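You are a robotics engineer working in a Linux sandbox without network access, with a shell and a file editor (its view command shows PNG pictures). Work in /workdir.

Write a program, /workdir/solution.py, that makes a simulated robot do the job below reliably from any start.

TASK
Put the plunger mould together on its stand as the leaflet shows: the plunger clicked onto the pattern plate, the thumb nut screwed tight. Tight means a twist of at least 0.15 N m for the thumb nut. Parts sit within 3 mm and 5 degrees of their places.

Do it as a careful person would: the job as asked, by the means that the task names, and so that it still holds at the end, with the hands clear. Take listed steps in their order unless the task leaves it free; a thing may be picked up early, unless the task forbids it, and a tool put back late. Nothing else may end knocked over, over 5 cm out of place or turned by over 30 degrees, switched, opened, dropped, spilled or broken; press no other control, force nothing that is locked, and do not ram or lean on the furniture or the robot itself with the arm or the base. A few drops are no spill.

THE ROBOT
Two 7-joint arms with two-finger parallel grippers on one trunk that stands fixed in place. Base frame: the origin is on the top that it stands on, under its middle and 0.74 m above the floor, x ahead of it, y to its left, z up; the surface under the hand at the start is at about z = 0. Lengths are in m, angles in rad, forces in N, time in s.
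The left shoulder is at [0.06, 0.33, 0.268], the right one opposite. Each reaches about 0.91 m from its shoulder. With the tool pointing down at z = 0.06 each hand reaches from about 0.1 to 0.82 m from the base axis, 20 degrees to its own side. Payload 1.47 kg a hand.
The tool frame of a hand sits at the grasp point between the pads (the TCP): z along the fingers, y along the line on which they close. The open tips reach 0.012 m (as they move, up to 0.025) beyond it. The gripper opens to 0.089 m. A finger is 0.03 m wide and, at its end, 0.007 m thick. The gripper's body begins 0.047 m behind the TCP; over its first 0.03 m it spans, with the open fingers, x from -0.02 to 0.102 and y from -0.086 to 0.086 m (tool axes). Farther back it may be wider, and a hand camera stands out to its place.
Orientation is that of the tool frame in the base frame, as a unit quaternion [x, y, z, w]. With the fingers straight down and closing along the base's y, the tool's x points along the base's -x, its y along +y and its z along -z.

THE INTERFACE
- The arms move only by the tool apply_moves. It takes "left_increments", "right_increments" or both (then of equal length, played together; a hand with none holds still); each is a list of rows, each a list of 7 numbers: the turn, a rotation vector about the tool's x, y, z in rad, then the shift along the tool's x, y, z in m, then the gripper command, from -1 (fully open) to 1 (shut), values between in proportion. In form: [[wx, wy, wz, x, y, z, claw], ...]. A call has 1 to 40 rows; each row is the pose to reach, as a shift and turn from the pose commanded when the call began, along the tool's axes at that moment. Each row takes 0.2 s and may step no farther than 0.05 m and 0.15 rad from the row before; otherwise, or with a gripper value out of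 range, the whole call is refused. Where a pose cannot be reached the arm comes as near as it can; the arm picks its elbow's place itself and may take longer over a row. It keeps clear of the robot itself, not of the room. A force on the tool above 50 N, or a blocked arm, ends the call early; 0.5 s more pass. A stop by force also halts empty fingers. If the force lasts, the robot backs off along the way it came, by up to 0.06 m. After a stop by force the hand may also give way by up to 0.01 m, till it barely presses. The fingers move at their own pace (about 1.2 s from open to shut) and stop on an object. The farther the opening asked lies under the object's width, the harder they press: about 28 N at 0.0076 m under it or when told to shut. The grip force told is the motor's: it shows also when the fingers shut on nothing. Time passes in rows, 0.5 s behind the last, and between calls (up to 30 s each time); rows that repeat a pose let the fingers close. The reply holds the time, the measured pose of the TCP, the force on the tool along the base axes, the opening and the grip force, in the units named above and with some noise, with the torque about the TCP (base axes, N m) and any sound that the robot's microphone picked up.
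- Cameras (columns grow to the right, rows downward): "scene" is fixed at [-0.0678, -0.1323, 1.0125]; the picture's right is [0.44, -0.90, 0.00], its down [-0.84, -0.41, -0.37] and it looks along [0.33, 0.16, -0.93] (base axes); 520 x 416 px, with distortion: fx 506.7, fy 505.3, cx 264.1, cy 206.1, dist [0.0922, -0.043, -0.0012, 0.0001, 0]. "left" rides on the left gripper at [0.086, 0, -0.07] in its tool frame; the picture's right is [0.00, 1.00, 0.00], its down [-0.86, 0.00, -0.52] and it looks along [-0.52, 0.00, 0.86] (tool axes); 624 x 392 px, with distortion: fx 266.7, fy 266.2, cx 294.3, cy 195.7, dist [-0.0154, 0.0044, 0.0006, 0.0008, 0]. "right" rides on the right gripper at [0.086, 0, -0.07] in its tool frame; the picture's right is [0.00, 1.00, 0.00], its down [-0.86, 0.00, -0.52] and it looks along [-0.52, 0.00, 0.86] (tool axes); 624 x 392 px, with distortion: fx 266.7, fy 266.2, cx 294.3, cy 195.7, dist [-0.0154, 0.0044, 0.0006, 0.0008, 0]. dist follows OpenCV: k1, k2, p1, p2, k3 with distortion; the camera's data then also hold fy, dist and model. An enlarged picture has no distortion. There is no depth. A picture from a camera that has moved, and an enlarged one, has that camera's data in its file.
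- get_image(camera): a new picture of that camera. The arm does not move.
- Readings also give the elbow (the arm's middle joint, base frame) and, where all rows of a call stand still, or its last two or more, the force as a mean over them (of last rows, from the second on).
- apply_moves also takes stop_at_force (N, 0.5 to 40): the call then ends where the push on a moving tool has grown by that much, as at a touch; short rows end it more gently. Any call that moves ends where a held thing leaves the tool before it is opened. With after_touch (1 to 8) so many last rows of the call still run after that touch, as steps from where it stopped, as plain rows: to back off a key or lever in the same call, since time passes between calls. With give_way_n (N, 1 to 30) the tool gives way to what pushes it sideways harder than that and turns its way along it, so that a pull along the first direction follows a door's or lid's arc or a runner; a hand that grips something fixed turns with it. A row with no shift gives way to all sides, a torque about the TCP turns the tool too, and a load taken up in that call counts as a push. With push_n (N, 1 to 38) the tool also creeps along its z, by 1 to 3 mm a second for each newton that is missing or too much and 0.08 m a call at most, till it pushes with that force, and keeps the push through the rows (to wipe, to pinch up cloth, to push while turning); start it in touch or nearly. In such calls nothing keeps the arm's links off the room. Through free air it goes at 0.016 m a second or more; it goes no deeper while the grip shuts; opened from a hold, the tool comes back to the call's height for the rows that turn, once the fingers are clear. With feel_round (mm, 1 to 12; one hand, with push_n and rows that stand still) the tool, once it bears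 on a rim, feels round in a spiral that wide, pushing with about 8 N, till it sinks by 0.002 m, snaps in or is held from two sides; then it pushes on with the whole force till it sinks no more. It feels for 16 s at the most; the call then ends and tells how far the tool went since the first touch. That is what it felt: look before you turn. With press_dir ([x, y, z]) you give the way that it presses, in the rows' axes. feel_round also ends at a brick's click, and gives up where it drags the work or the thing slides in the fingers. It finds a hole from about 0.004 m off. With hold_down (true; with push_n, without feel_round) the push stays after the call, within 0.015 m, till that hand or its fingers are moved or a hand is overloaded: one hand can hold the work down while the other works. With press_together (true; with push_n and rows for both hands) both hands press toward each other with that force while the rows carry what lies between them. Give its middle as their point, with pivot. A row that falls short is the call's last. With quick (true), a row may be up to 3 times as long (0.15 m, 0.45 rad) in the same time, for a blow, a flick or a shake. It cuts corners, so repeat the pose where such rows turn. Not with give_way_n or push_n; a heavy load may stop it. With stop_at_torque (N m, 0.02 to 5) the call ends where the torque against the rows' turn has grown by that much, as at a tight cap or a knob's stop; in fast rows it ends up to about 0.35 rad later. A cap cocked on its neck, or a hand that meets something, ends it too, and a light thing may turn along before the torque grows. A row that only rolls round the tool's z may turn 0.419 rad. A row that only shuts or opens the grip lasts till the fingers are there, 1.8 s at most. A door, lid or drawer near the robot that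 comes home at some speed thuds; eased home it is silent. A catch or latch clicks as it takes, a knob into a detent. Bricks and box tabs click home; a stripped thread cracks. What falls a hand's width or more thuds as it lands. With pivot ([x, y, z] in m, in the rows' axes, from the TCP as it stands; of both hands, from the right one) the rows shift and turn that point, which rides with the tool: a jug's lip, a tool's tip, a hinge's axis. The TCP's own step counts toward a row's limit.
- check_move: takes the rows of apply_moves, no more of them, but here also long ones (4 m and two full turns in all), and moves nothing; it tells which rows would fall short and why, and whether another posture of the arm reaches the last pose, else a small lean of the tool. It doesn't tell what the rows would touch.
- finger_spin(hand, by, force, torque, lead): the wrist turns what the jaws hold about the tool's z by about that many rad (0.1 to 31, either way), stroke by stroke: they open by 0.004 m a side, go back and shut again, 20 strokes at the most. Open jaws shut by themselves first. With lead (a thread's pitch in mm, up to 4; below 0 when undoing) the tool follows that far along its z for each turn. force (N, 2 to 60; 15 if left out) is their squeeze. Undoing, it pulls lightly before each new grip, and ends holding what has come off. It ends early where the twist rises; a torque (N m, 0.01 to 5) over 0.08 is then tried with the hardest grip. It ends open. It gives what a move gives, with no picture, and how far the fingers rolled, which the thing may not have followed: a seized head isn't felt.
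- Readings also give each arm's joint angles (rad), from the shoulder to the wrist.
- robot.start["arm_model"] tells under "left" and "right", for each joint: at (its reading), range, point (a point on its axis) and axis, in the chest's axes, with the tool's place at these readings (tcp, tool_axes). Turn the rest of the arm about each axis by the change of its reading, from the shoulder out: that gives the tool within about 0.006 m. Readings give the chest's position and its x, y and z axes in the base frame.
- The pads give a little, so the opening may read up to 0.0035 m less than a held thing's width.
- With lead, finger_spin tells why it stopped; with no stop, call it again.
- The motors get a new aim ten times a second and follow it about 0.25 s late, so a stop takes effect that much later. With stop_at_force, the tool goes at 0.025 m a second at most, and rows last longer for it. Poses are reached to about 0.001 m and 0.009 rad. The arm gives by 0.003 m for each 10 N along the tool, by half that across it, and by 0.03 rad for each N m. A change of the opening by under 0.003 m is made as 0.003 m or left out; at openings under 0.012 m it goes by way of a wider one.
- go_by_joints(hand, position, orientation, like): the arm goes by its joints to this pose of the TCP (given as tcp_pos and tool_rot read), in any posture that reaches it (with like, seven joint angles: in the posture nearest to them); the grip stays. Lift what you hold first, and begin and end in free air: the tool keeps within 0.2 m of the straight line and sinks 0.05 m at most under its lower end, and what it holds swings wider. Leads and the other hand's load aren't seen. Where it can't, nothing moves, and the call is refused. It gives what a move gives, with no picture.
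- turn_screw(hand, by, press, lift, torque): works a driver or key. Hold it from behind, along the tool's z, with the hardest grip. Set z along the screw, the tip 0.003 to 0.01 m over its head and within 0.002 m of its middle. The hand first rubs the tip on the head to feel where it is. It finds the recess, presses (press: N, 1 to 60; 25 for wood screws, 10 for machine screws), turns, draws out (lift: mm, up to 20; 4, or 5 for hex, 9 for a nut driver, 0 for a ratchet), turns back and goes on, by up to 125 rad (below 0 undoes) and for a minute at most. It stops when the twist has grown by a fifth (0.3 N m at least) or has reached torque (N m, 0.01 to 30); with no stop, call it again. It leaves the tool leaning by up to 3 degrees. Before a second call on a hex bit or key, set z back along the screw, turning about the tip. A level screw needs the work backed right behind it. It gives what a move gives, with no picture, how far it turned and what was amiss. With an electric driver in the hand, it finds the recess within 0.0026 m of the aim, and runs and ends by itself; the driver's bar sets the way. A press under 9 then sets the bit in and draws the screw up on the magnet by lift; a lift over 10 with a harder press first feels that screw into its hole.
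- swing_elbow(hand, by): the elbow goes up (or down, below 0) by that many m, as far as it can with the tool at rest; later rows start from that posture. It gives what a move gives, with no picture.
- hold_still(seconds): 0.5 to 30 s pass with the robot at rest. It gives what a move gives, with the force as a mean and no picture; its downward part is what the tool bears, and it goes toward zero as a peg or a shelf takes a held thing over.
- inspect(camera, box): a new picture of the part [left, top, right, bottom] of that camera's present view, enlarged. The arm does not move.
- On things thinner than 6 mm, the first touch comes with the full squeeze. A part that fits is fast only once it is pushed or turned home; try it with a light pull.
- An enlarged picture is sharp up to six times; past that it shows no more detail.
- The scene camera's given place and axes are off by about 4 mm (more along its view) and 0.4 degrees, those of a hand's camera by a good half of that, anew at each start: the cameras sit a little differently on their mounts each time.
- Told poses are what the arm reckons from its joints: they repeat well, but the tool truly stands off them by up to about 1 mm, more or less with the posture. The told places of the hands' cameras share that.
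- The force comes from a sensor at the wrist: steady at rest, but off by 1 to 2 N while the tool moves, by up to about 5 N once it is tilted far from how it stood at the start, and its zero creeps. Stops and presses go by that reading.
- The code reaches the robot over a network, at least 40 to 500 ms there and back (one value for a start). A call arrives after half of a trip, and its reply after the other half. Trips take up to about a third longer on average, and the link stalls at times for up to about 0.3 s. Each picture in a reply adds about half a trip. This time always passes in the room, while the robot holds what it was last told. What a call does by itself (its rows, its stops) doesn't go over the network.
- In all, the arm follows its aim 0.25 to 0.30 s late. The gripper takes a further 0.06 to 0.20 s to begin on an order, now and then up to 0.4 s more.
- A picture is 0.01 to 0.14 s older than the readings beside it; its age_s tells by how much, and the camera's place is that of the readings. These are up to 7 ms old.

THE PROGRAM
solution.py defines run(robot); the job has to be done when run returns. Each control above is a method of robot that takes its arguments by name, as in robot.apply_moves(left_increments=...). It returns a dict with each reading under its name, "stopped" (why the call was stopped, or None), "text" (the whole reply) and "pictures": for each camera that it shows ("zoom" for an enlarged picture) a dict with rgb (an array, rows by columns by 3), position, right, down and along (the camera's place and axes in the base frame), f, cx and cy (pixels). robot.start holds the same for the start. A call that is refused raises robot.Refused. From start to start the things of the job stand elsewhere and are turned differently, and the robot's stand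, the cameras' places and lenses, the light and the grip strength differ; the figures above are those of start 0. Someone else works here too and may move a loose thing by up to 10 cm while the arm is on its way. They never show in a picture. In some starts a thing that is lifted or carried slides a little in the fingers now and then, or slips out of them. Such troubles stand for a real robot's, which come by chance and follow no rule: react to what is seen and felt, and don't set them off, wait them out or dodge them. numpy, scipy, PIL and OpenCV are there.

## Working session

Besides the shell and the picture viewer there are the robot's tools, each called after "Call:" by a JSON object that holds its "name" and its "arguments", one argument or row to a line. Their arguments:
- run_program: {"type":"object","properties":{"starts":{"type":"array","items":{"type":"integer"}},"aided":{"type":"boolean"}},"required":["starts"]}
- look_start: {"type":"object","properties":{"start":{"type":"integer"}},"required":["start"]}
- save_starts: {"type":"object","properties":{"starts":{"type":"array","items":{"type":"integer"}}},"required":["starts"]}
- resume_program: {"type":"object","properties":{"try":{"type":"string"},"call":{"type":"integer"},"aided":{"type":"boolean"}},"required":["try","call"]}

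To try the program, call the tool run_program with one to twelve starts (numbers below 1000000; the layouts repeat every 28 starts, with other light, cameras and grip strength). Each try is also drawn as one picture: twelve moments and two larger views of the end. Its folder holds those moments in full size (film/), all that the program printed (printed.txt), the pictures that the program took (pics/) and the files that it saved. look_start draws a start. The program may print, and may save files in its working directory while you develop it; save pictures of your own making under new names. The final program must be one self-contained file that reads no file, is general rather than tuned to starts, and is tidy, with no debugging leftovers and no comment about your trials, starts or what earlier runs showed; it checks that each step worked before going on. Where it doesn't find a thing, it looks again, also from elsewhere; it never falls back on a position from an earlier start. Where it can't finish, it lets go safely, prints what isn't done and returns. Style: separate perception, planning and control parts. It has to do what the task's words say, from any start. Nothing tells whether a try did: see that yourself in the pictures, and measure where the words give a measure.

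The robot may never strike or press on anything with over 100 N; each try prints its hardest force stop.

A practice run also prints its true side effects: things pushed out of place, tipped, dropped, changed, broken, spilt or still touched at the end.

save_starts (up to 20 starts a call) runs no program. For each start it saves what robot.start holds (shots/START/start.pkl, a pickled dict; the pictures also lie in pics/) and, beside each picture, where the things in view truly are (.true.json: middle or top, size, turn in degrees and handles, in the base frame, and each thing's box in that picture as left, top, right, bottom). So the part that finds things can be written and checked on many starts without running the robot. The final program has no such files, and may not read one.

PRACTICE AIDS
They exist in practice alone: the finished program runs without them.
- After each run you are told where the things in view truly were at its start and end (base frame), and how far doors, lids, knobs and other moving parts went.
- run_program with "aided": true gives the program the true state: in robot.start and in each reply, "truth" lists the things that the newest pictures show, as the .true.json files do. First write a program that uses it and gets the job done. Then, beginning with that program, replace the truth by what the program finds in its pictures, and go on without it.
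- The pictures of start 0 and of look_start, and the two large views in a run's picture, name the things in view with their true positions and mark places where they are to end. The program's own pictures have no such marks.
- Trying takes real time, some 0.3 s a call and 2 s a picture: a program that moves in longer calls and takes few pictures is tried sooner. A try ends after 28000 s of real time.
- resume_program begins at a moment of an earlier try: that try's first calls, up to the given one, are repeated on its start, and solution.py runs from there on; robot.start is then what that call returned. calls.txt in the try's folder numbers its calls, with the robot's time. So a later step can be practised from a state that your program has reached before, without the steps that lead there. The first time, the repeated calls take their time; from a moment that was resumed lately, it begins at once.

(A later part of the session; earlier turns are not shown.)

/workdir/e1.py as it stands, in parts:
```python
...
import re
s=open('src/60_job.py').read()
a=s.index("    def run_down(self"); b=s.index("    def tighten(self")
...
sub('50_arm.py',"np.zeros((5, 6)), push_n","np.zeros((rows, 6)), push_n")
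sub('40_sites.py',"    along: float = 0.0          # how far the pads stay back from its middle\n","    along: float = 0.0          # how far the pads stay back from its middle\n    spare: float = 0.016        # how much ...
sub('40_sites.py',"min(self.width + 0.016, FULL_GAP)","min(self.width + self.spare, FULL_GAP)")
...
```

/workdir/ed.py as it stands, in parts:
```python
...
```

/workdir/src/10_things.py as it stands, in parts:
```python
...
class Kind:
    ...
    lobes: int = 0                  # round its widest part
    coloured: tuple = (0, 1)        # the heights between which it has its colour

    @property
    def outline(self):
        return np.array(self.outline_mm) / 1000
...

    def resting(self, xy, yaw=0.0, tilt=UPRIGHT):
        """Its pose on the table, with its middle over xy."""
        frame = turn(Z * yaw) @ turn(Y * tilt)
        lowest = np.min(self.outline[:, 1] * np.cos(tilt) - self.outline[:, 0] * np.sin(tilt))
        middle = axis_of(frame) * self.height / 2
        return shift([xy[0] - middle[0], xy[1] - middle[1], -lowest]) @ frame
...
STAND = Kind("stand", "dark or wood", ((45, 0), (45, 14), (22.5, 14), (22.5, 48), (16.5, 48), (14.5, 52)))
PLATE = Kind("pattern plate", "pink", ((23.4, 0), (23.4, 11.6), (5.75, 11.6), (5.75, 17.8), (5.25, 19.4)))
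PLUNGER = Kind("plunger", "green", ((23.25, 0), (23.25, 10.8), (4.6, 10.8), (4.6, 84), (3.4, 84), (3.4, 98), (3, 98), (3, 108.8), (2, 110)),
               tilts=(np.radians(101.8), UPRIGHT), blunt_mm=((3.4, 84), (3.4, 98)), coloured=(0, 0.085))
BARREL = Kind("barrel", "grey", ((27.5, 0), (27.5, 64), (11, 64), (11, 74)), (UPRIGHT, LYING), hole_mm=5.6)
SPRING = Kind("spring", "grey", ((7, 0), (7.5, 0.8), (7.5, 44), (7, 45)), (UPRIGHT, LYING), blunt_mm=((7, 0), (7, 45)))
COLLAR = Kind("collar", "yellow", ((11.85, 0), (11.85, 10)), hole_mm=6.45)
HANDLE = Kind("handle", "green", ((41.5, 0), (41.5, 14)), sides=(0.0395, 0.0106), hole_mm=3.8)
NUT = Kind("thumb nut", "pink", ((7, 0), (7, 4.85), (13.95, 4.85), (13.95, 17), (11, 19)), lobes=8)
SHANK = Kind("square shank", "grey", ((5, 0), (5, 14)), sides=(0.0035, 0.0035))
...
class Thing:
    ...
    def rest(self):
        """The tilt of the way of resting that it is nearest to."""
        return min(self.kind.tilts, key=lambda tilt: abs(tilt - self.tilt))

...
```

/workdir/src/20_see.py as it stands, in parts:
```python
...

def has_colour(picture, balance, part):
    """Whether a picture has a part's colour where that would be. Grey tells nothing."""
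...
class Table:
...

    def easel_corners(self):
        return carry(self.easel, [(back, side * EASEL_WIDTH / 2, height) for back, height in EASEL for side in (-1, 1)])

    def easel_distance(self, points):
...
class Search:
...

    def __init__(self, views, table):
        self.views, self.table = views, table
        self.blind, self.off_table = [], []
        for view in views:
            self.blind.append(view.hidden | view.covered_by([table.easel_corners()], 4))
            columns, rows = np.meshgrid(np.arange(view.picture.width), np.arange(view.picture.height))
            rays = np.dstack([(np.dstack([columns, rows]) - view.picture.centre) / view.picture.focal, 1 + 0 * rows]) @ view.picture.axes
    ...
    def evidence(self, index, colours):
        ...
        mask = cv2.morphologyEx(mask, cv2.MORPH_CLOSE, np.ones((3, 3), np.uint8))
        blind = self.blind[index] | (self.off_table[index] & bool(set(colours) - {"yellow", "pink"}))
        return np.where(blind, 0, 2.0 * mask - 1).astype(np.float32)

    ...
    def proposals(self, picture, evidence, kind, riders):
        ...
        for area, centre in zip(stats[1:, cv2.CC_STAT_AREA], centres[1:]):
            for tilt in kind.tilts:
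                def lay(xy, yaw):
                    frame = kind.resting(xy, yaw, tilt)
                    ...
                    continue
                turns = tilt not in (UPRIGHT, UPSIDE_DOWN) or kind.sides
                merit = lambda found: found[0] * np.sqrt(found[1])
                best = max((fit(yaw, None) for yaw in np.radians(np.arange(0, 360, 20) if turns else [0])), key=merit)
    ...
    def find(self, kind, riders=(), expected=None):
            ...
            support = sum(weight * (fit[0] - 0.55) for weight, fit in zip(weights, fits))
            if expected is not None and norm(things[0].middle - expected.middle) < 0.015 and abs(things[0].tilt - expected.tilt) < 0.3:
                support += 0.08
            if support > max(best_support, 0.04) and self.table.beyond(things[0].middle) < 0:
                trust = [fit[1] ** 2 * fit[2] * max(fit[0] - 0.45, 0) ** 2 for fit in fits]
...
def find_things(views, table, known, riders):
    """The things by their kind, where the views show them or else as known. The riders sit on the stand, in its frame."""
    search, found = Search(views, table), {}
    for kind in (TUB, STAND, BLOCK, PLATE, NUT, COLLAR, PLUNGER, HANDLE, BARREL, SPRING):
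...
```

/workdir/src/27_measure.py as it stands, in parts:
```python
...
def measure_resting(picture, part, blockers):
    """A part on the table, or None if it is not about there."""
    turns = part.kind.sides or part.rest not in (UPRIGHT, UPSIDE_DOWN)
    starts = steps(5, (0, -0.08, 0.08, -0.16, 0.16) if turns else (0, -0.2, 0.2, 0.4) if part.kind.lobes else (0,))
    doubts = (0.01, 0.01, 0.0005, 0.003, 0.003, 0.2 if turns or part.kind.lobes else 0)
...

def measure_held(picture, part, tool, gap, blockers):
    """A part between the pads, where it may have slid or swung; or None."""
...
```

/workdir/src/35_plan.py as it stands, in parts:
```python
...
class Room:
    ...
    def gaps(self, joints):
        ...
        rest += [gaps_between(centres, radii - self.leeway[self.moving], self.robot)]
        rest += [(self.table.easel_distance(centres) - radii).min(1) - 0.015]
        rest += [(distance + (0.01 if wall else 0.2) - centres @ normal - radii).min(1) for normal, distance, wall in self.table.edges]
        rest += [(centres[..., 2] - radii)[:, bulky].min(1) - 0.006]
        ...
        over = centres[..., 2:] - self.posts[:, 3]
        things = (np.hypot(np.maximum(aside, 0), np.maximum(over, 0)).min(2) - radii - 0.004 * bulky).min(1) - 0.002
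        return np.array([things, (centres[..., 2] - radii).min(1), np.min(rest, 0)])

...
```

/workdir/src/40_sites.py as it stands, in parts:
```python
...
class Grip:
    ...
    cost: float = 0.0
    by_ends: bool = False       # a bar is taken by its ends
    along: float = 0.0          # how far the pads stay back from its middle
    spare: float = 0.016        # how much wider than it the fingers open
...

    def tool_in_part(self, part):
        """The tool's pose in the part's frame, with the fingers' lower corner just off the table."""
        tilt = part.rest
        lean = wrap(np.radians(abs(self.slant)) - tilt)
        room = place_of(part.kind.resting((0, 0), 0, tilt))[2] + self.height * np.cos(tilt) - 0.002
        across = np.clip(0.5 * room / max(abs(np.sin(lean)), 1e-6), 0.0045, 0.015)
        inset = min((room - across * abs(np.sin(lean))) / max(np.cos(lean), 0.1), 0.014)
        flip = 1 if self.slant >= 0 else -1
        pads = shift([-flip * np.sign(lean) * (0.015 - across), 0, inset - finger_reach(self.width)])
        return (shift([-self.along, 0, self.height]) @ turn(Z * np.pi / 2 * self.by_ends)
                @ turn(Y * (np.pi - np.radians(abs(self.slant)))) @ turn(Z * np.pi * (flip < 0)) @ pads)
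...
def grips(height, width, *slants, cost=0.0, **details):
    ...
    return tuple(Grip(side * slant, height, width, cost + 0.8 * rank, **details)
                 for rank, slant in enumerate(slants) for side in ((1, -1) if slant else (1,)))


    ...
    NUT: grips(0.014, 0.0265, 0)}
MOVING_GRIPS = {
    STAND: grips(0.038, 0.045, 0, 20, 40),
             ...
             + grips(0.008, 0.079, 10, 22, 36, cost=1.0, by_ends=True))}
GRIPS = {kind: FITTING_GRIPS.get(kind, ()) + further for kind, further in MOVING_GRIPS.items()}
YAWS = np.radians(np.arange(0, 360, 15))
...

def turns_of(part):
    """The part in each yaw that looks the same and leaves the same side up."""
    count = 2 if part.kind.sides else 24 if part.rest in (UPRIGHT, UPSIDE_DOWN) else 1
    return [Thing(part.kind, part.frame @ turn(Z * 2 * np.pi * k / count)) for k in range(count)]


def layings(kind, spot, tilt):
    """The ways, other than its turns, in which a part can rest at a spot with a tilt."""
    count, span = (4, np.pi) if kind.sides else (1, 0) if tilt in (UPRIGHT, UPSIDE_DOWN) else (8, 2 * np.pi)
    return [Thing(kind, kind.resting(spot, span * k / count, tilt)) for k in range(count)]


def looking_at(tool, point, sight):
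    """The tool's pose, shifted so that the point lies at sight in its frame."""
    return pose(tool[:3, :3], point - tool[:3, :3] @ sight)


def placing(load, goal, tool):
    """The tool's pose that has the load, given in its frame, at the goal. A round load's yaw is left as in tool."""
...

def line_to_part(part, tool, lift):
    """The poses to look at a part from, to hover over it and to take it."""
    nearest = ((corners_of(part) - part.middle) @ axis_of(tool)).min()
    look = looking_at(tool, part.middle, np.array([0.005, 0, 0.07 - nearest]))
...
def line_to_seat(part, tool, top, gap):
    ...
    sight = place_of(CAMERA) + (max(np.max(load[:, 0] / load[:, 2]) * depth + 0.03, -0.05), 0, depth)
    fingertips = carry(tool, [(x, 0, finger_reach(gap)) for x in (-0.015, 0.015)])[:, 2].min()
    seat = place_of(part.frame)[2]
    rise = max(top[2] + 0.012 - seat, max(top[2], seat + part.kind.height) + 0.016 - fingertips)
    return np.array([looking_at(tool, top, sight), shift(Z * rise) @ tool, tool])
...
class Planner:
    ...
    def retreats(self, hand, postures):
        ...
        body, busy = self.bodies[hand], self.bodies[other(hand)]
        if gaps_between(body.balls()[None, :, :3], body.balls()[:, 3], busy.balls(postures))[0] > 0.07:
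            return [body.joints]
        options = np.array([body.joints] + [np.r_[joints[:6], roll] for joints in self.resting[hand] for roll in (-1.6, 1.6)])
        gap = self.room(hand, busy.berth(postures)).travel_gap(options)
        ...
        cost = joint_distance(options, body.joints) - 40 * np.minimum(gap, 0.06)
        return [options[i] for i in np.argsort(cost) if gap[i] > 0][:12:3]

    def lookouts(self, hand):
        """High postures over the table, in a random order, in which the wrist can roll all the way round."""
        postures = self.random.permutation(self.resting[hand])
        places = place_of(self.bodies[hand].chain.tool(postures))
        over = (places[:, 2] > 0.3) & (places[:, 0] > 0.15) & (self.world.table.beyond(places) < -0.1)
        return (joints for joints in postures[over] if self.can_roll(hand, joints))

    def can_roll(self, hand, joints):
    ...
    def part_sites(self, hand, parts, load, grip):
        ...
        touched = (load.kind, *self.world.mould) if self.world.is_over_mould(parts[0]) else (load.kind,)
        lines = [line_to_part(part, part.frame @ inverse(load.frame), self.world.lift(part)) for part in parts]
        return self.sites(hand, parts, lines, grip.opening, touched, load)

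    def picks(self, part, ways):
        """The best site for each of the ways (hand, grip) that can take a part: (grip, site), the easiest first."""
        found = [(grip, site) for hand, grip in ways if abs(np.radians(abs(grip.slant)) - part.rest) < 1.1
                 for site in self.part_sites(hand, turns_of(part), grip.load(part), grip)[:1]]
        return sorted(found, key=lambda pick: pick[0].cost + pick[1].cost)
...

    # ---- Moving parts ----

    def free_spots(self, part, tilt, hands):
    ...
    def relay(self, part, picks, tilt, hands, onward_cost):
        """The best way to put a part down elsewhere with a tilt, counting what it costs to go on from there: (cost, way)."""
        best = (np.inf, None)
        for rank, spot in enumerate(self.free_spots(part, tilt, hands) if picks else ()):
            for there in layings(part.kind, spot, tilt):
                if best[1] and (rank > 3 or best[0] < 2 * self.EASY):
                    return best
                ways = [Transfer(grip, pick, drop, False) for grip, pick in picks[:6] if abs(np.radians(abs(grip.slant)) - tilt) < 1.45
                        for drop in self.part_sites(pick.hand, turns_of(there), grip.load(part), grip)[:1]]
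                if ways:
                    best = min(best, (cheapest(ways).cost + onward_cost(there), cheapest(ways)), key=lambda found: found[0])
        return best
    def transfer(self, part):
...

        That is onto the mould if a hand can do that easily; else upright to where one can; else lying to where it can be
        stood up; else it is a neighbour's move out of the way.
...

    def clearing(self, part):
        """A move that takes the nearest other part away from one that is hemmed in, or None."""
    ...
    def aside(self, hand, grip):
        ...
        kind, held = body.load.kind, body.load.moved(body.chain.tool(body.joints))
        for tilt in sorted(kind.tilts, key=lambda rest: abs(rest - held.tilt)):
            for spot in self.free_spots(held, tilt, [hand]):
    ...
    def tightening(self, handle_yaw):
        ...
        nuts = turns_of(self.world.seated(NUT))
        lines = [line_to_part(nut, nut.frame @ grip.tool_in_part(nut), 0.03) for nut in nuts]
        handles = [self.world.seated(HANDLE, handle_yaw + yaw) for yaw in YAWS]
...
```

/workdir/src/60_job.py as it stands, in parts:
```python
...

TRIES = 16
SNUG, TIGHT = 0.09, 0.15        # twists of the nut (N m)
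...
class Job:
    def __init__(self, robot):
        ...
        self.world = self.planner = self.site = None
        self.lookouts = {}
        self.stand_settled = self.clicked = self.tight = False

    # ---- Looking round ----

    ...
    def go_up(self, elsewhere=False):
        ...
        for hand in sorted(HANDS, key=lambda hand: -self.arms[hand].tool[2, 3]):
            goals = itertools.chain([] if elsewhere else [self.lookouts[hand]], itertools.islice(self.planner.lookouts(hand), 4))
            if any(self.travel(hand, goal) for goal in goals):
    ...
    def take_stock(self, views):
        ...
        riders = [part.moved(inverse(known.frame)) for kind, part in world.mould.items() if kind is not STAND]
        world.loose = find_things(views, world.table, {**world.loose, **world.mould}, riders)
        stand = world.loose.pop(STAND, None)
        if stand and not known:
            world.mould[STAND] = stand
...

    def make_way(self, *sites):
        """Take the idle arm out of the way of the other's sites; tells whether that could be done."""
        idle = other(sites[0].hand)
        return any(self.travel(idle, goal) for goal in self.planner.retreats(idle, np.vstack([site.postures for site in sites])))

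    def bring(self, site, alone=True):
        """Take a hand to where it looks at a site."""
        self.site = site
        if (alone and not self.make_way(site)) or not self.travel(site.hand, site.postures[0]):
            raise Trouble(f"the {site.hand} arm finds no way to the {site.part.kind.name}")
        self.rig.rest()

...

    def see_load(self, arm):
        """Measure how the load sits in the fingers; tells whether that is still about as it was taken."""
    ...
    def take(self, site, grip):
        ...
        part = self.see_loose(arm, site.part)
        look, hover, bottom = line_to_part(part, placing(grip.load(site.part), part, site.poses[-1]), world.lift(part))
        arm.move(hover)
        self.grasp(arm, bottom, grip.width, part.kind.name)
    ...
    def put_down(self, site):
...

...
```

View /workdir/runs/039_start58/film.png

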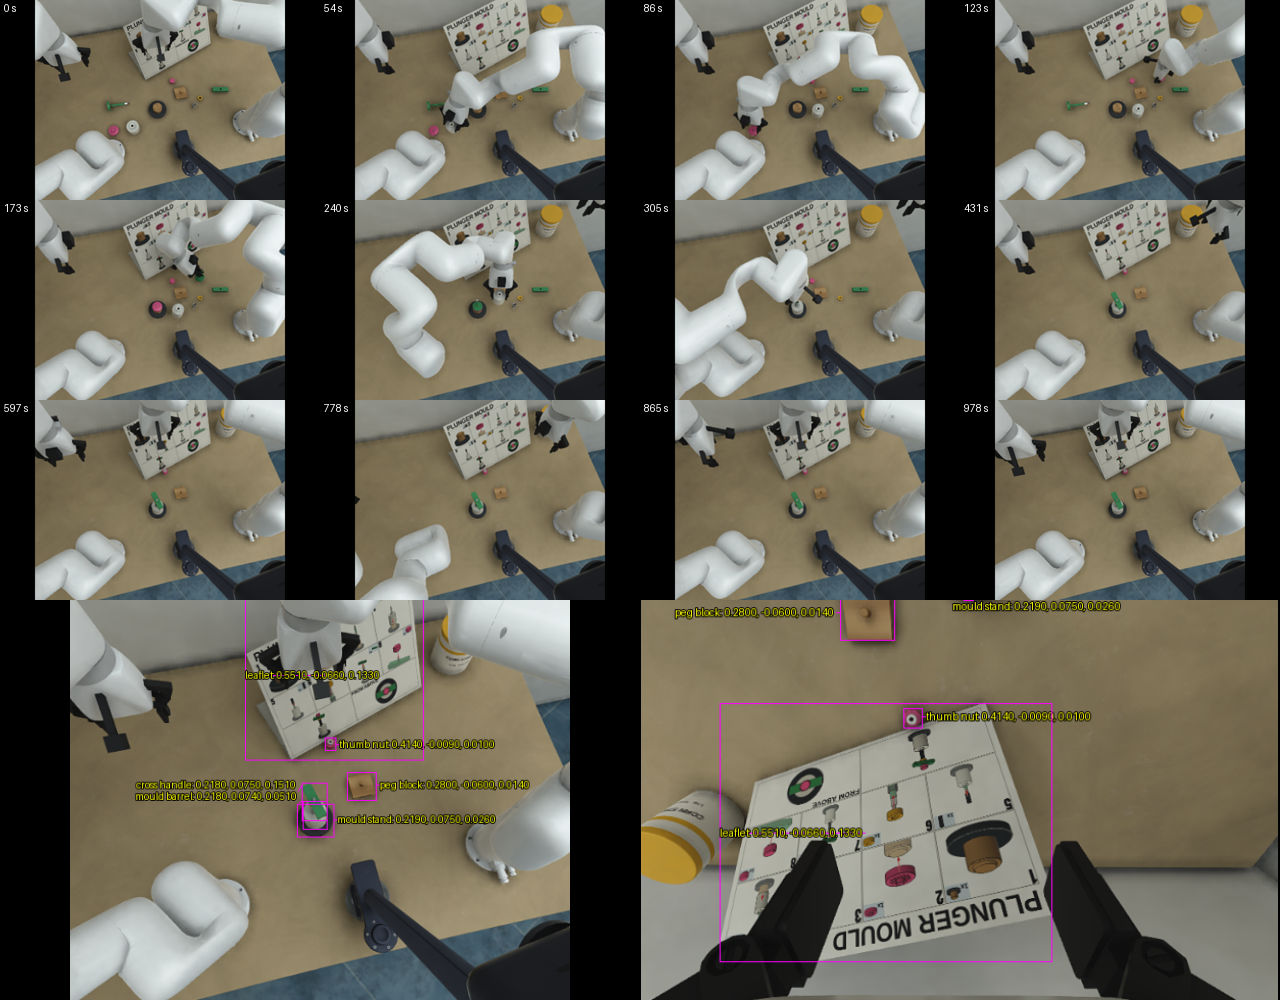

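```bash
cd /workdir; cat dev.py; grep -n "PLAN\|TROUBLE" runs/039_start59/log.txt | sed -n 4,10p | cut -c1-120; for s in 56 63; do n=$(grep -m1 "no way" runs/039_start$s/log.txt | sed 's/\[//; s/ .*//'); ./lg.sh 039_start$s $((n-4)) $n 150; done; cat > t_b.py <<'E'
from t_why import *
w,B,P=setup(1)
for k in PARTS[:2]: w.loose.pop(k); w.mould[k]=w.seated(k)
for yaw in (72,252,162):
    w.loose[BARREL]=part=Thing(BARREL,BARREL.resting((.276,-.131),np.radians(yaw),LYING))
    print(yaw,[(s.hand,g.slant,round(s.cost,1)) for g,s in P.picks(part,itertools.product(HANDS,GRIPS[BARREL]))])
    try: t=P.transfer(part); print(t.grip.slant,t.pick.part.kind.name)
    except Trouble as e: print(e)
E
python t_b.py
```

```text
from sol import *
import pickle,time,sys
np.set_printoptions(precision=3,suppress=True,linewidth=200)
def rballs(st,m):
    C=[];R=[]
    for h in HANDS:
        c=Chain(st,h); a,b=c.balls(np.array(m[h+'_joint angles']),np.r_[HAND_BODY,finger_balls(m[h+'_finger_gap'])]); C+=list(a);R+=list(b*1.1+.003)
        C.append(c.foot); R.append(.072)
    for a,b,r in MAST:
        for x in np.linspace(a,b,2+int(norm(np.subtract(a,b))/.02)): C.append(x);R.append(r+.005)
    return np.array(C),np.array(R)
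def told(d): return Picture(d,pose(np.transpose([d['right'],d['down'],d['along']]),d['position']))
def views(s):
    st,out=pickle.load(open(f'sv/{s}.pkl','rb')); V=[]
    for hh in HANDS:
        ps=[(told(r['pictures'][h]),m) for h,r,m in out if h==hh]
        bal=white_balance([p for p,m in ps]); V+=[View(p,bal,rballs(st,m)) for p,m in ps]; V[-1].bal=bal
    T={}
    for r in [st]+[r for h,r,m in out]:
        for t in r['truth']: T[t['name']]=t
    return st,V,T
def classmap(v):
    im=v.picture.rgb//3
    for n,c in (('table',(120,100,60)),('floor',(0,0,200)),('grey',(230,230,230)),('dark or wood',(0,160,160)),('wood',(255,120,0)),('pink',(255,0,200)),('yellow',(255,255,0)),('green',(0,255,0))): im[v.masks[n]]=c
    return im
def grid(ims,c,out='v/a.png'):
    ims=list(ims); ims+=[ims[0]*0]*(-len(ims)%c)
    cv2.imwrite(out,np.vstack([np.hstack(ims[i:i+c]) for i in range(0,len(ims),c)])[...,::-1])
NAMES={STAND:'mould stand',PLATE:'pattern plate',PLUNGER:'plunger',BARREL:'mould barrel',SPRING:'coil spring',COLLAR:'spring collar',HANDLE:'cross handle',NUT:'thumb nut',BLOCK:'peg block',TUB:'sealed corn starch tub'}
import json
def loadpic(f):
    p=json.load(open(f[:-4]+'.json')); p['rgb']=cv2.imread(f)[...,::-1].copy(); return p
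def drawfit(pic,things,blockers=(),k=1.5,col=(255,0,0),im=None):
    if im is None: im=cv2.resize(pic.rgb,None,fx=k,fy=k,interpolation=cv2.INTER_CUBIC)
    for t in things:
        P,_=edges_of(t,pic.position); P=P[unobstructed(P,pic.position,list(things)+list(blockers))]
        for u in (pic.project(P)+.5)*k-.5:
            if abs(u).max()<4000: cv2.circle(im,tuple(np.round(u*8).astype(int)),8,col,-1,cv2.LINE_AA,3)
    return im
97:[99 148] PLAN barrel right 30 0.4 0.7 final
123:[125 192] PLAN spring right -15 0.2 0.6 [220. -80.   7.]
143:[145 223] TROUBLE no hand can take the spring
160:[168 253] TROUBLE no hand can take the spring
179:[193 292] PLAN spring left 30 2.2 0.5 [220.   20.   22.5]
198:[213 330] PLAN spring right 0 0.2 1.2 final
223:[238 377] PLAN collar left 0 1.5 0.9 final
[51 92] r ap 11 {sf: 3.0} p [146.4 199.7 28.4] F [0.6 0.5 0. ] T [-7. 3. 13.] g 25.6
[52 94] r ap 1 p [146.4 199.7 28.7] F [ 0.6 0.3 -0.1] T [-6. 6. 12.] g 10.0
[53 95] r ap 2 p [147.2 199.3 68.6] F [ 0.4 0.3 -0.2] T [-8. -1. 9.] g 10.0
[54 96] r ap 5 p [229.8 161.6 88.4] F [ 0.6 0.5 -0.4] T [-9. 4. 12.] g 10.0
[55 98] l go_by 0 p [210.5 70.3 450.1] F [-0.1 0.2 0.1] T [-2. -1. 1.] g 88.8 dq 0.11
[55 98] TROUBLE the right arm finds no way to the plunger
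[357 645] r ap 2 p [333.2 149.8 219.6] F [0.9 0.2 0.6] T [-5. 12. -1.] g 42.1
[358 648] r ap 8 p [328.6 147.1 246.9] F [0.6 0.1 0.7] T [-3. 9. -2.] g 42.1
[360 649] mould collar share 0.86 moved [ 0. -0.3 0. ] err [ 0.4 -0.5 0. ]
[360 649] mould stand share 0.71 moved [ 1.4 0.9 -0. ] err [1.9 0.6 0. ]
[360 649] mould collar share 0.88 moved [-0.2 -0.1 0. ] err [ 0.2 -0.6 0. ]
[361 649] yaw handle share 0.76 moved [ 0.8 0. -0.3] tilt 0.1 err [ 1.1 0.4 -0.3] truetilt 1 yawerr -2
[361 649] TROUBLE the left arm finds no way to the handle
72 [('left', 45, np.float64(0.6)), ('right', 45, np.float64(0.7)), ('left', 65, np.float64(0.6)), ('right', -65, np.float64(0.7)), ('right', 65, np.float64(0.8)), ('left', -65, np.float64(0.9)), ('left', 30, np.float64(1.9)), ('right', 30, np.float64(2.0))]
-65 barrel
252 [('left', 65, np.float64(0.3)), ('left', -65, np.float64(1.4))]
-65 barrel
162 []
no hand can take the barrel
```

View /workdir/runs/039_start57/film/11_740s.png

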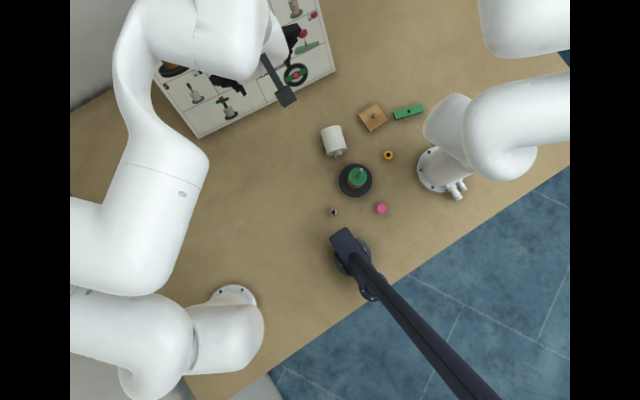

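```bash
cd /workdir; cp -r src src_v1; cat > e2.py <<'E'
from ed import sub
T='10_things.py'
sub(T,"    coloured: tuple = (0, 1)        # the heights between which it has its colour\n",
"""    coloured: tuple = (0, 1)        # the heights between which it has its colour
    falls: tuple = ()               # further leans in which it may rest after a fall
    reversible: bool = False        # its two ends are alike
""")
sub(T,'''        frame = turn(Z * yaw) @ turn(Y * tilt)
        lowest = np.min(self.outline[:, 1] * np.cos(tilt) - self.outline[:, 0] * np.sin(tilt))
''','''        frame = turn(Z * yaw) @ turn((-X if self.sides else Y) * tilt)
        lowest = np.min(self.outline[:, 1] * np.cos(tilt) - (self.sides[1] if self.sides else self.outline[:, 0]) * np.sin(tilt))
''')
sub(T,"(5.75, 17.8), (5.25, 19.4)))","(5.75, 17.8), (5.25, 19.4)),\n             falls=(LYING, UPSIDE_DOWN))")
sub(T,"(UPRIGHT, LYING), hole_mm=5.6)","(UPRIGHT, LYING), hole_mm=5.6, falls=(UPSIDE_DOWN,))")
sub(T,"blunt_mm=((7, 0), (7, 45)))","blunt_mm=((7, 0), (7, 45)), reversible=True)")
sub(T,"hole_mm=6.45)","hole_mm=6.45, falls=(LYING,), reversible=True)")
sub(T,"hole_mm=3.8)","hole_mm=3.8, falls=(LYING,), reversible=True)")
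sub(T,"lobes=8)","lobes=8, falls=(LYING, UPSIDE_DOWN))")
sub(T,"min(self.kind.tilts, key=","min(self.kind.tilts + self.kind.falls, key=")
sub(T,'''    def resting(self, xy''','''    def has_heading(self, tilt):
        """Whether it matters which way it points when it rests with a tilt."""
        return bool(self.sides) or tilt not in (UPRIGHT, UPSIDE_DOWN)

    def resting(self, xy''')

S='20_see.py'
sub(S,'''    def easel_corners(self):
        return carry(self.easel, [(back, side * EASEL_WIDTH / 2, height) for back, height in EASEL for side in (-1, 1)])
''','''    def easel_corners(self, above=0.0):
        """The corners of the easel, or of its part above a height."""
        profile = np.vstack([EASEL[0] + (EASEL[1] - EASEL[0]) * above / EASEL[1, 1], EASEL[1:]])
        return carry(self.easel, [(back, side * EASEL_WIDTH / 2, height) for back, height in profile for side in (-1, 1)])
''')
sub(S,'''    def __init__(self, views, table):
        self.views, self.table = views, table
        self.blind, self.off_table = [], []
        for view in views:
            self.blind.append(view.hidden | view.covered_by([table.easel_corners()], 4))
''','''    def __init__(self, views, table, falls):
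        """With falls, things are also looked for in the ways that they rest in only after a fall."""
        self.views, self.table, self.falls = views, table, falls
        self.blind, self.off_table, self.easel = [], [], []
        for view in views:
            self.blind.append(view.hidden | view.covered_by([table.easel_corners(above=0.04 * falls)], 4))
            self.easel.append(view.covered_by([table.easel_corners()], 3))
''')
sub(S,'''        blind = self.blind[index] | (self.off_table[index] & bool(set(colours) - {"yellow", "pink"}))
''','''        blind = (self.blind[index] | (self.off_table[index] & bool(colours - {"yellow", "pink"}))
                 | (self.easel[index] & bool(colours - {"yellow", "pink", "green"})))
''')
sub(S,"            for tilt in kind.tilts:\n","            for tilt in kind.tilts + kind.falls * self.falls:\n")
sub(S,"                turns = tilt not in (UPRIGHT, UPSIDE_DOWN) or kind.sides\n","                turns = kind.has_heading(tilt)\n")
sub(S,''' < 0.015 and abs(things[0].tilt - expected.tilt) < 0.3:''',''' < 0.015:''')
sub(S,'''            if support > max(best_support, 0.04) and self.table.beyond(things[0].middle) < 0:''','''            if support > max(best_support, 0.04) and self.table.has_room_for(things[0].middle):''')
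sub(S,'''    def easel_corners(self,''','''    def has_room_for(self, point):
        return self.beyond(point) < 0 and self.easel_distance(point) > 0.002

    def easel_corners(self,''')
sub(S,'''        return best



def find_things''','''        return best


def find_things''')
sub(S,"search, found = Search(views, table), {}","search, found = Search(views, table, falls=bool(known)), {}")

M='27_measure.py'
sub(M,'''    turns = part.kind.sides or part.rest not in (UPRIGHT, UPSIDE_DOWN)
''','''    turns = part.kind.has_heading(part.rest)
''')
sub(M,'''def measure_held(''','''def measure_fallen(picture, balance, part, blockers):
    """A part that rests about there in any of its ways, or None."""
    kind, best_merit, best = part.kind, 0.0, None
    for tilt in kind.tilts + kind.falls:
        heading_doubt = 0.2 if kind.has_heading(tilt) or kind.lobes else 0
        span = (np.pi if kind.reversible else 2 * np.pi) if kind.has_heading(tilt) else 2 * np.pi / (kind.lobes or np.inf)
        for first in np.arange(0, span + 1e-6 * (span == 0), np.pi / 2):
            guess = Thing(kind, kind.resting(part.middle, first, tilt))
            motion, share = measure(picture, [guess], blockers, shift(guess.middle), (0.01, 0.01, 0.0005, 0.003, 0.003, heading_doubt),
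                                    0.015, steps(5, np.arange(0, min(span, np.pi / 2) + 0.01, 0.1 if kind.height > 0.05 or kind.sides else 0.2)))
            merit = share + 0.5 * colour_match(picture, balance, guess.moved(motion))
            if share > GOOD_FIT and merit > best_merit:
                best_merit, best = merit, guess.moved(motion)
    return best


def measure_held(''')
sub(S,'''def has_colour(''','''def colour_match(picture, balance, part):
    """How well a part's outline and the patch of its colour cover each other, from 0 to 1."""
    outline = paint(np.zeros(picture.rgb.shape[:2], np.uint8), [picture.project(piece) for piece in part.pieces(part.kind.coloured)]) > 0
    patch = colour_masks(picture, balance)[part.kind.colour]
    return np.sum(patch & outline) / max(np.sum(patch | outline), 1)


def has_colour(''')

P='35_plan.py'
sub(P,'''        rest += [(self.table.easel_distance(centres) - radii).min(1) - 0.015]
''','''        easel = self.table.easel_distance(centres) - radii
        rest += [easel[:, bulky].min(1) - 0.012]
''')
sub(P,'''        things = (np.hypot(np.maximum(aside, 0), np.maximum(over, 0)).min(2) - radii - 0.004 * bulky).min(1) - 0.002
''','''        posts = np.hypot(np.maximum(aside, 0), np.maximum(over, 0)).min(2) - radii - 0.004 * bulky
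        things = np.minimum(posts, easel).min(1) - 0.002
''')

G='40_sites.py'
sub(G,"    by_ends: bool = False       # a bar is taken by its ends\n","    by_ends: bool = False       # it is taken by its ends instead\n    turning: bool = False       # the fingertips stay short, to clear the table when it has been turned over\n")
sub(G,'''    def tool_in_part(self, part):''','''    def lean(self, tilt):
        """How far from straight down the fingers point when the part has a tilt."""
        return wrap(np.radians(abs(self.slant)) - tilt)

    def tool_in_part(self, part):''')
sub(G,'''        tilt = part.rest
        lean = wrap(np.radians(abs(self.slant)) - tilt)
''','''        tilt, lean = part.rest, self.lean(part.rest)
''')
sub(G,'''        across = np.clip(0.5 * room / max(abs(np.sin(lean)), 1e-6), 0.0045, 0.015)
        inset = min((room - across * abs(np.sin(lean))) / max(np.cos(lean), 0.1), 0.014)
''','''        sine, cosine = max(abs(np.sin(lean)), 1e-6), max(np.cos(lean), 0.1)
        across = np.clip((room - 0.005 * cosine) / sine, 0.0045, 0.0245) if self.turning else np.clip(room / 2 / sine, 0.0045, 0.015)
        inset = min((room - across * sine) / cosine, 0.005 if self.turning else 0.014)
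''')
sub(G,"@ turn(Z * np.pi / 2 * self.by_ends)","@ turn((Z if part.kind.sides else X) * np.pi / 2 * self.by_ends)")
sub(G,"for side in ((1, -1) if slant else (1,)))\n",'''for side in ((1, -1) if slant % 180 else (1,)))


def fallen_grips(low, high, width):
    """Grips for a flat round part that lies on its rim or upside down, at two heights near its faces."""
    middle = (low + high) / 2
    return (grips(high, width, 45, 55, cost=2.5, turning=True) + grips(low, width, 135, 125, cost=2.5, turning=True)
            + grips(middle, width, 90, 180, cost=1.0) + grips(middle, width, 70, 110, 160, cost=2.5, spare=0.008)
            + grips(middle, width, 180, 165, 150, cost=3.0, along=0.006, spare=0.008))
''')
s=open('src/'+G).read()
a=s.index("MOVING_GRIPS = {"); b=s.index("GRIPS = {kind: FITTING")
s=s[:a]+'''CRAMPED = {"cost": 2.5, "spare": 0.008}
MOVING_GRIPS = {
    STAND: grips(0.038, 0.045, 0, 20, 40),
    PLATE: (grips(0.008, 0.047, 32, 42) + grips(0.008, 0.047, 25, cost=2.0, along=0.007)
            + grips(0.008, 0.047, 0, 15, along=0.007, **CRAMPED) + fallen_grips(0.004, 0.008, 0.047)),
    PLUNGER: (grips(0.05, 0.010, 47, 65, 80, 102, 125) + grips(0.072, 0.010, 58, cost=1.0)
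              + grips(0.072, 0.010, 80, 102, 125, 145, **CRAMPED) + grips(0.035, 0.010, 25, 60, 102, 125, **CRAMPED)),
    BARREL: (grips(0.056, 0.055, 0) + grips(0.045, 0.055, 45, 65) + grips(0.03, 0.055, 90, 115, 135, cost=1.0)
             + grips(0.012, 0.055, 180, 150, 110, 80, **CRAMPED) + grips(0.054, 0.055, 15, 45, 70, 100, **CRAMPED)
             + grips(0.037, 0.074, 90, 70, 110, cost=4.0, by_ends=True)),
    SPRING: (grips(0.03, 0.0156, 45, 65) + grips(0.03, 0.0156, 35, 55, 90, **CRAMPED) + grips(0.04, 0.0156, 35, 60, 90, **CRAMPED)
             + grips(0.0225, 0.045, 90, 70, cost=5.0, by_ends=True)),
    COLLAR: (grips(0.007, 0.024, 32, 42) + grips(0.007, 0.024, 25, cost=2.0, along=0.006) + grips(0.007, 0.024, 0, 15, along=0.006, **CRAMPED)
             + grips(0.008, 0.024, 45, 55, cost=2.5, turning=True) + grips(0.005, 0.024, 90, 70, **CRAMPED)),
    HANDLE: (grips(0.009, 0.022, 15, 30) + grips(0.009, 0.022, 0, 20, 40, cost=0.5, along=0.028)
             + grips(0.008, 0.079, 10, 22, 36, 90, 70, cost=1.0, by_ends=True) + grips(0.009, 0.079, 45, 55, cost=2.5, by_ends=True, turning=True)),
    NUT: (grips(0.012, 0.0265, 15, 30, 42) + grips(0.012, 0.0265, 32, cost=2.0, along=0.009)
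          + grips(0.012, 0.0265, 0, 15, along=0.006, **CRAMPED) + fallen_grips(0.008, 0.014, 0.0265))}
'''+s[b:]
a=s.index("def turns_of("); b=s.index("def looking_at(")
s=s[:a]+'''def turns_of(part):
    """The part in each yaw that looks the same."""
    count = 24 if not part.kind.has_heading(part.rest) else 2 if part.kind.reversible else 1
    return [Thing(part.kind, turned_about(part.frame, Z * 2 * np.pi * k / count, part.middle)) for k in range(count)]


def layings(kind, spot, tilt):
    """The ways, other than its turns, in which a part can rest at a spot with a tilt."""
    count = 1 if not kind.has_heading(tilt) else 4 if kind.reversible else 8
    return [Thing(kind, kind.resting(spot, k * np.pi / 4, tilt)) for k in range(count)]


def next_tilt(part):
    """The next way of resting on a part's way to standing upright."""
    return LYING if part.rest == UPSIDE_DOWN else UPRIGHT


'''+s[b:]
s=s.replace('''def line_to_part(part, tool, lift):
    """The poses to look at a part from, to hover over it and to take it."""
''','''def fingertips(tool, gap):
    """The height of the fingers' lowest corner."""
    return carry(tool, [(x * 0.015, y * gap / 2, finger_reach(gap)) for x, y in SQUARE])[:, 2].min()


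def line_to_part(part, tool, gap, lift):
    """The poses to look at a part from, to hover over it and to take it, with the fingers off the table."""
    tool = shift(Z * max(0.001 - fingertips(tool, gap), 0)) @ tool
''')
s=s.replace('''    fingertips = carry(tool, [(x, 0, finger_reach(gap)) for x in (-0.015, 0.015)])[:, 2].min()
''','')
s=s.replace("+ 0.016 - fingertips)","+ 0.016 - fingertips(tool, gap))")
s=s.replace('''        lines = [line_to_part(part, part.frame @ inverse(load.frame), self.world.lift(part)) for part in parts]
        return self.sites(hand, parts, lines, grip.opening, touched, load)
''','''        lines = [line_to_part(part, part.frame @ inverse(load.frame), grip.width, self.world.lift(part)) for part in parts]
        fall = lambda site: load.moved(site.poses[-1]).middle[2] - site.part.middle[2]
        return [replace(site, cost=site.cost + 300 * fall(site)) for site in self.sites(hand, parts, lines, grip.opening, touched, load)
                if fall(site) < 0.014]
''')
s=s.replace("if abs(np.radians(abs(grip.slant)) - part.rest) < 1.1\n","if abs(grip.lean(part.rest)) < 1.1\n")
s=s.replace("line_to_part(nut, nut.frame @ grip.tool_in_part(nut), 0.03)","line_to_part(nut, nut.frame @ grip.tool_in_part(nut), grip.width, 0.03)")
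s=s.replace('''        best = (np.inf, None)
        for rank, spot''','''        best, picks = (np.inf, None), [(grip, pick) for grip, pick in picks if abs(grip.lean(tilt)) < 1.3][:6]
        for rank, spot''')
s=s.replace("for grip, pick in picks[:6] if abs(np.radians(abs(grip.slant)) - tilt) < 1.45\n","for grip, pick in picks\n")
a=s.index("        That is onto the mould if a hand"); b=s.index("    def clearing(")
s=s[:a]+'''        That is onto the mould if a hand can do that easily; else nearer to upright, to where the next move is easy; else
        to such a place as it rests now; else it is a neighbour's move out of the way.
        """
        kind = part.kind
        seats = self.seats(kind)
        if not seats:
            raise Trouble(f"no hand can bring the {kind.name} to the mould")

        def fitting(thing):
            return cheapest(Transfer(grip, pick, seats[pick.hand, grip], True) for grip, pick in self.picks(thing, seats))

        def onward_cost(thing):
            if thing.rest == UPRIGHT:
                return getattr(fitting(thing), "cost", np.inf)
            ways = [(hand, grip) for hand in HANDS for grip in GRIPS[kind] if abs(grip.lean(next_tilt(thing))) < 1.15]
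            return min((grip.cost + pick.cost for grip, pick in self.picks(thing, ways)), default=np.inf)

        direct = fitting(part) if part.rest == UPRIGHT else None
        if direct and direct.cost < self.EASY:
            return direct
        picks = self.picks(part, itertools.product(HANDS, GRIPS[kind]))
        hands = [min(seats, key=lambda way: seats[way].cost + way[1].cost)[0]] + [pick.hand for _, pick in picks[:1]]
        cost, move = self.relay(part, picks, next_tilt(part), hands, onward_cost)
        if direct and direct.cost < cost + 2:
            return direct
        if not move and part.rest != UPRIGHT:
            move = self.relay(part, picks, part.rest, hands, onward_cost)[1]
        move = move or self.clearing(part)
        if not move:
            raise Trouble(f"no hand can take the {kind.name}")
        return move

'''+s[b:]
s=s.replace("for tilt in sorted(kind.tilts, key=","for tilt in sorted(kind.tilts + kind.falls, key=")
s=s.replace('''        if gaps_between(body.balls()[None, :, :3], body.balls()[:, 3], busy.balls(postures))[0] > 0.07:
            return [body.joints]
''','''        if gaps_between(body.balls()[None, :, :3], body.balls()[:, 3], busy.balls(postures))[0] > 0.07:
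            yield body.joints
''')
s=s.replace("        return [options[i] for i in np.argsort(cost) if gap[i] > 0][:12:3]\n",'''        order = [i for i in np.argsort(cost) if gap[i] > 0]
        yield from options[order[:9:3] + order[9::max(len(order) // 3, 1)]]
''')
s=s.replace('''    def lookouts(self, hand):
        """High postures over the table, in a random order, in which the wrist can roll all the way round."""
        postures = self.random.permutation(self.resting[hand])
        places = place_of(self.bodies[hand].chain.tool(postures))
        over = (places[:, 2] > 0.3) & (places[:, 0] > 0.15) & (self.world.table.beyond(places) < -0.1)
        return (joints for joints in postures[over] if self.can_roll(hand, joints))
''','''    def lookouts(self, hand, spot):
        """High postures over the table, about a spot first, in which the wrist can roll all the way round."""
        places = place_of(self.bodies[hand].chain.tool(self.resting[hand]))
        over = (places[:, 2] > 0.3) & (self.world.table.beyond(places) < -0.03)
        order = np.argsort(norm(places[over] - spot - self.random.normal(0, 0.1, 3)))
        return (joints for joints in self.resting[hand][over][order] if self.can_roll(hand, joints))
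''')
s=s.replace('''    # ---- Moving parts ----
''','''    def close_look(self, part):
        """A site from which a hand sees a loose part from close by."""
        others = [thing for thing in self.world.things() if thing.kind is not part.kind]
        tools = [turn(Z * yaw) @ turn(Y * (np.pi + lean)) for yaw in YAWS[::2] for lean in (0, -0.35, 0.35)]
        for depth in part.kind.height / 2 + np.array([0.08, 0.12, 0.17]):
            looks = [looking_at(tool, part.middle, Z * depth) for tool in tools]
            lines = [[look] * 3 for look in looks if unobstructed(corners_of(part), place_of(look @ CAMERA), others).mean() > 0.9]
            sites = [site for hand in HANDS if lines for site in self.sites(hand, [part] * len(lines), lines, FULL_GAP, ())]
            if sites:
                return cheapest(sites)
        raise Trouble(f"no hand can look at the {part.kind.name}")

    # ---- Moving parts ----
''')
open('src/'+G,'w').write(s)

J='60_job.py'
sub(J,"TRIES = 16","TRIES = 20")
sub(J,"        self.lookouts = {}\n","        self.lookouts = {}\n        self.unsure = set()                 # loose parts that have moved unseen\n        self.spot = np.array([0.3, 0, 0])   # where something last went wrong\n")
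sub(J,"itertools.islice(self.planner.lookouts(hand), 4))","itertools.islice(self.planner.lookouts(hand, self.spot), 4))")
sub(J,'''        world.loose = find_things(views, world.table, {**world.loose, **world.mould}, riders)
        stand = world.loose.pop(STAND, None)
''','''        found = find_things(views, world.table, {**world.loose, **world.mould}, riders)
        stand = found.pop(STAND, None)
        for kind, thing in found.items():
            if kind not in PARTS or not known:
                world.loose[kind] = thing
            elif kind not in world.loose or norm(thing.middle - world.loose[kind].middle) > 0.01:
                world.loose[kind] = thing
                self.unsure.add(kind)
''')
sub(J,'''    def make_way(self, *sites):
        """Take the idle arm out of the way of the other's sites; tells whether that could be done."""
        idle = other(sites[0].hand)
        return any(self.travel(idle, goal) for goal in self.planner.retreats(idle, np.vstack([site.postures for site in sites])))

    def bring(self, site, alone=True):
        """Take a hand to where it looks at a site."""
        self.site = site
        if (alone and not self.make_way(site)) or not self.travel(site.hand, site.postures[0]):
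            raise Trouble(f"the {site.hand} arm finds no way to the {site.part.kind.name}")
''','''    def make_way(self, *sites):
        """Take the idle arm to one place after another out of the way of the other's sites; yields at each."""
        idle = other(sites[0].hand)
        return (goal for goal in self.planner.retreats(idle, np.vstack([site.postures for site in sites])) if self.travel(idle, goal))

    def bring(self, site, alone=True):
        """Take a hand to where it looks at a site."""
        self.site = site
        if not any(self.travel(site.hand, site.postures[0]) for _ in (self.make_way(site) if alone else [None])):
            raise Trouble(f"the {site.hand} arm finds no way to the {site.part.kind.name}")
''')
sub(J,"            self.make_way(transfer.pick, transfer.drop)\n","            next(self.make_way(transfer.pick, transfer.drop), None)\n")
sub(J,'''    def see_load(self, arm):''','''    def examine(self, kind):
        """Go and look closely how a loose part rests."""
        part = self.world.loose[kind]
        site = self.planner.close_look(part)
        arm = self.arms[site.hand]
        arm.open(FULL_GAP)
        self.bring(site)
        picture = arm.close_up(corners_of(self.world.loose.pop(kind)), 0.025)
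        seen = measure_fallen(picture, arm.balance, part, self.blockers(arm))
        if not seen or not has_colour(picture, arm.balance, seen):
            raise Trouble(f"the {kind.name} is not where it seemed to be")
        self.world.loose[kind] = seen
        self.unsure.discard(kind)

    def see_load(self, arm):''')
sub(J,"part, site.poses[-1]), world.lift(part))\n        arm.move(hover)\n        self.grasp","part, site.poses[-1]), grip.width, world.lift(part))\n        arm.move(hover)\n        self.grasp")
sub(J,'''        look, hover, bottom = line_to_part(site.part, placing(arm.body.load, site.part, site.poses[-1]), self.world.lift(site.part))
''','''        tool = placing(arm.body.load, site.part, site.poses[-1])
        look, hover, bottom = line_to_part(site.part, tool, arm.grip.width, self.world.lift(site.part))
''')
sub(J,'''        self.world.loose[site.part.kind] = site.part
''','''        self.world.loose[site.part.kind] = site.part
        if site.part.rest in site.part.kind.falls or arm.grip.turning:
            self.unsure.add(site.part.kind)
''')
sub(J,'''            transfer = self.planner.transfer(self.world.loose[kind])
''','''            if kind in self.unsure and not self.world.is_over_mould(self.world.loose[kind]):
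                self.examine(kind)
            self.unsure.add(kind)
            transfer = self.planner.transfer(self.world.loose[kind])
            self.unsure.remove(kind)
''')
sub(J,'''        if self.site:
            self.planner.failed.append(self.site)
''','''        if self.site:
            self.planner.failed.append(self.site)
            self.spot = self.site.part.middle
''')
E
python e2.py; python build.py; cat > t_mc.py <<'E'
from t_plan import *
# random fallen poses: can the planner get the part to the mould?
def free(w,B,th):
    b=balls_of(th); c,r=b[:,:3],b[:,3]
    P=np.array([p for t in w.things() if t.kind is not th.kind for p in posts_of(t)]+[(0,0,.05,1)]+[(*x.chain.foot[:2],.063,1) for x in B.values()])
    a=np.hypot(c[:,:1]-P[:,0],c[:,1:2]-P[:,1])-P[:,2]; o=c[:,2:]-P[:,3]
    d=np.hypot(np.maximum(a,0),np.maximum(o,0))-r[:,None]
    wall=[(dist+.01-c@n-r).min() for n,dist,wl in w.table.edges if wl]
    e=(w.table.easel_distance(c)-r).min(); i=d.min(0).argmin()
    names=[t.kind.name for t in w.things() if t.kind is not th.kind for p in posts_of(t)]+['mast','base','base']
    return min((d.min(),names[i]),(e,'easel'),*[(x,'wall') for x in wall])
def case(seed):
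    rg=np.random.default_rng(seed); s=seed%28; w,B,P=setup(s); k=PARTS[rg.integers(7)]
    for q in PARTS[:PARTS.index(k)]: w.loose.pop(q); w.mould[q]=w.seated(q)
    tl=k.tilts+k.falls; tilt=tl[rg.integers(len(tl))]; p0=w.loose[k].middle
    for _ in range(200):
        d=heading(rg.uniform(0,6.3)); yaw=rg.uniform(0,6.3)
        if tilt==LYING and not k.sides: yaw=np.arctan2(d[1],d[0])+np.pi/2*rg.choice([-1,1])
        th=Thing(k,k.resting(p0+rg.normal(0,.01,3),yaw,tilt))
        if free(w,B,th)[0]>0: break
    else: return
    hit=''
    for _ in range(int(rg.uniform(10,150 if tilt==LYING else 80))):
        t2=th.moved(shift(d*.001)); f=free(w,B,t2)
        if f[0]<0: hit=f[1]; break
        th=t2
    if w.table.beyond(th.middle)>-.01: return
    w.loose[k]=th; return s,w,B,P,k,th,hit
def trial(seed):
    c=case(seed)
    if not c: return
    s,w,B,P,k,th,hit=c; t0=time.time(); msg=f'{seed} L{s} {k.name.split()[-1]} {np.degrees(th.tilt):.0f} [{hit}]'
    try:
        P.close_look(th)
        for i in range(6):
            t=P.transfer(w.loose[k]); kk=t.pick.part.kind
            msg+=f" {'*'*(kk is not k)}{t.pick.hand[0].upper()}{t.grip.slant}{'e'*t.grip.by_ends}{'t'*t.grip.turning}({t.pick.cost:.0f},{t.drop.cost:.0f})"
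            if t.final: break
            w.loose[kk]=t.drop.part
        else: msg+=' !!loop'
    except Trouble as e: msg+=f' !!{e}'
    print(msg,f'{time.time()-t0:.0f}s',flush=True)
if __name__=='__main__':
    for seed in eval(sys.argv[1]): trial(seed)
E
export OMP_NUM_THREADS=1 OPENBLAS_NUM_THREADS=1; (timeout 400 python t_mc.py "range(0,60)" > o1.txt 2>&1 &  timeout 400 python t_mc.py "range(60,120)" > o2.txt 2>&1; wait); cat o1.txt o2.txt | wc -l; head -30 o1.txt; grep -h '!!' o1.txt o2.txt
```

```text
43
0 L0 handle 90 [] L90e(0,1) L45et(1,1) L45et(1,1) L45et(1,1) L45et(1,1) L45et(1,1) !!loop 47s
1 L1 spring 90 [] R-65(1,2) L0(0,0) 12s
2 L2 handle 0 [] L0(0,1) 1s
3 L3 handle 0 [] R0(0,1) 1s
4 L4 handle 90 [base] !!no hand can take the handle 1s
5 L5 collar 90 [] *L0(0,0) !!no hand can take the collar 14s
6 L6 spring 90 [] R-70e(4,1) L-65(1,3) L0(0,0) 16s
7 L7 nut 90 [] L90(0,0) L90(0,0) L90(0,0) L90(0,0) L90(0,0) L90(0,0) !!loop 67s
8 L8 handle 0 [] R0(1,0) 1s
9 L9 barrel 180 [] L-150(0,2) R-65(2,2) R30(0,1) 7s
10 L10 handle 90 [] R55et(1,0) R90e(0,0) R90e(0,0) R90e(0,0) R90e(0,0) R90e(0,0) !!loop 42s
11 L11 plate 0 [] R22(3,1) 4s
12 L12 collar 0 [] L0(1,0) 4s
13 L13 nut 180 [] L125t(4,4) L90(0,1) R-90(0,0) R-90(0,0) R-90(0,0) R-90(0,0) !!loop 61s
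14 L14 plunger 0 [] L0(0,0) 2s
15 L15 nut 180 [] R125t(1,4) R30(2,5) L0(0,0) 11s
16 L16 spring 90 [] L-65(3,3) L0(0,0) 7s
17 L17 handle 90 [] L55et(0,1) L90e(0,0) L90e(0,0) L90e(0,0) L90e(0,0) L90e(0,0) !!loop 45s
18 L18 nut 90 [] R-135t(2,1) R-55t(2,2) R0(0,0) 6s
19 L19 collar 0 [] R0(0,0) 4s
20 L20 nut 0 [] L15(2,0) L0(0,0) 9s
21 L21 barrel 180 [] L-135(3,1) R-65(1,1) R30(0,1) 7s
22 L22 handle 0 [] L15(2,0) L0(0,1) 2s
0 L0 handle 90 [] L90e(0,1) L45et(1,1) L45et(1,1) L45et(1,1) L45et(1,1) L45et(1,1) !!loop 47s
4 L4 handle 90 [base] !!no hand can take the handle 1s
5 L5 collar 90 [] *L0(0,0) !!no hand can take the collar 14s
7 L7 nut 90 [] L90(0,0) L90(0,0) L90(0,0) L90(0,0) L90(0,0) L90(0,0) !!loop 67s
10 L10 handle 90 [] R55et(1,0) R90e(0,0) R90e(0,0) R90e(0,0) R90e(0,0) R90e(0,0) !!loop 42s
13 L13 nut 180 [] L125t(4,4) L90(0,1) R-90(0,0) R-90(0,0) R-90(0,0) R-90(0,0) !!loop 61s
17 L17 handle 90 [] L55et(0,1) L90e(0,0) L90e(0,0) L90e(0,0) L90e(0,0) L90e(0,0) !!loop 45s
69 L13 plate 90 [stand] R-135t(4,1) R90(0,0) R90(0,0) R90(0,0) R90(0,0) R90(0,0) !!loop 96s
72 L16 nut 180 [] R135t(0,1) L180(0,0) L180(0,0) L180(0,0) L180(0,0) L180(0,0) !!loop 92s
77 L21 plate 180 [] L125t(1,2) R-90(2,0) R-90(0,0) R-90(0,0) R-90(0,0) R-90(0,0) !!loop 70s
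```

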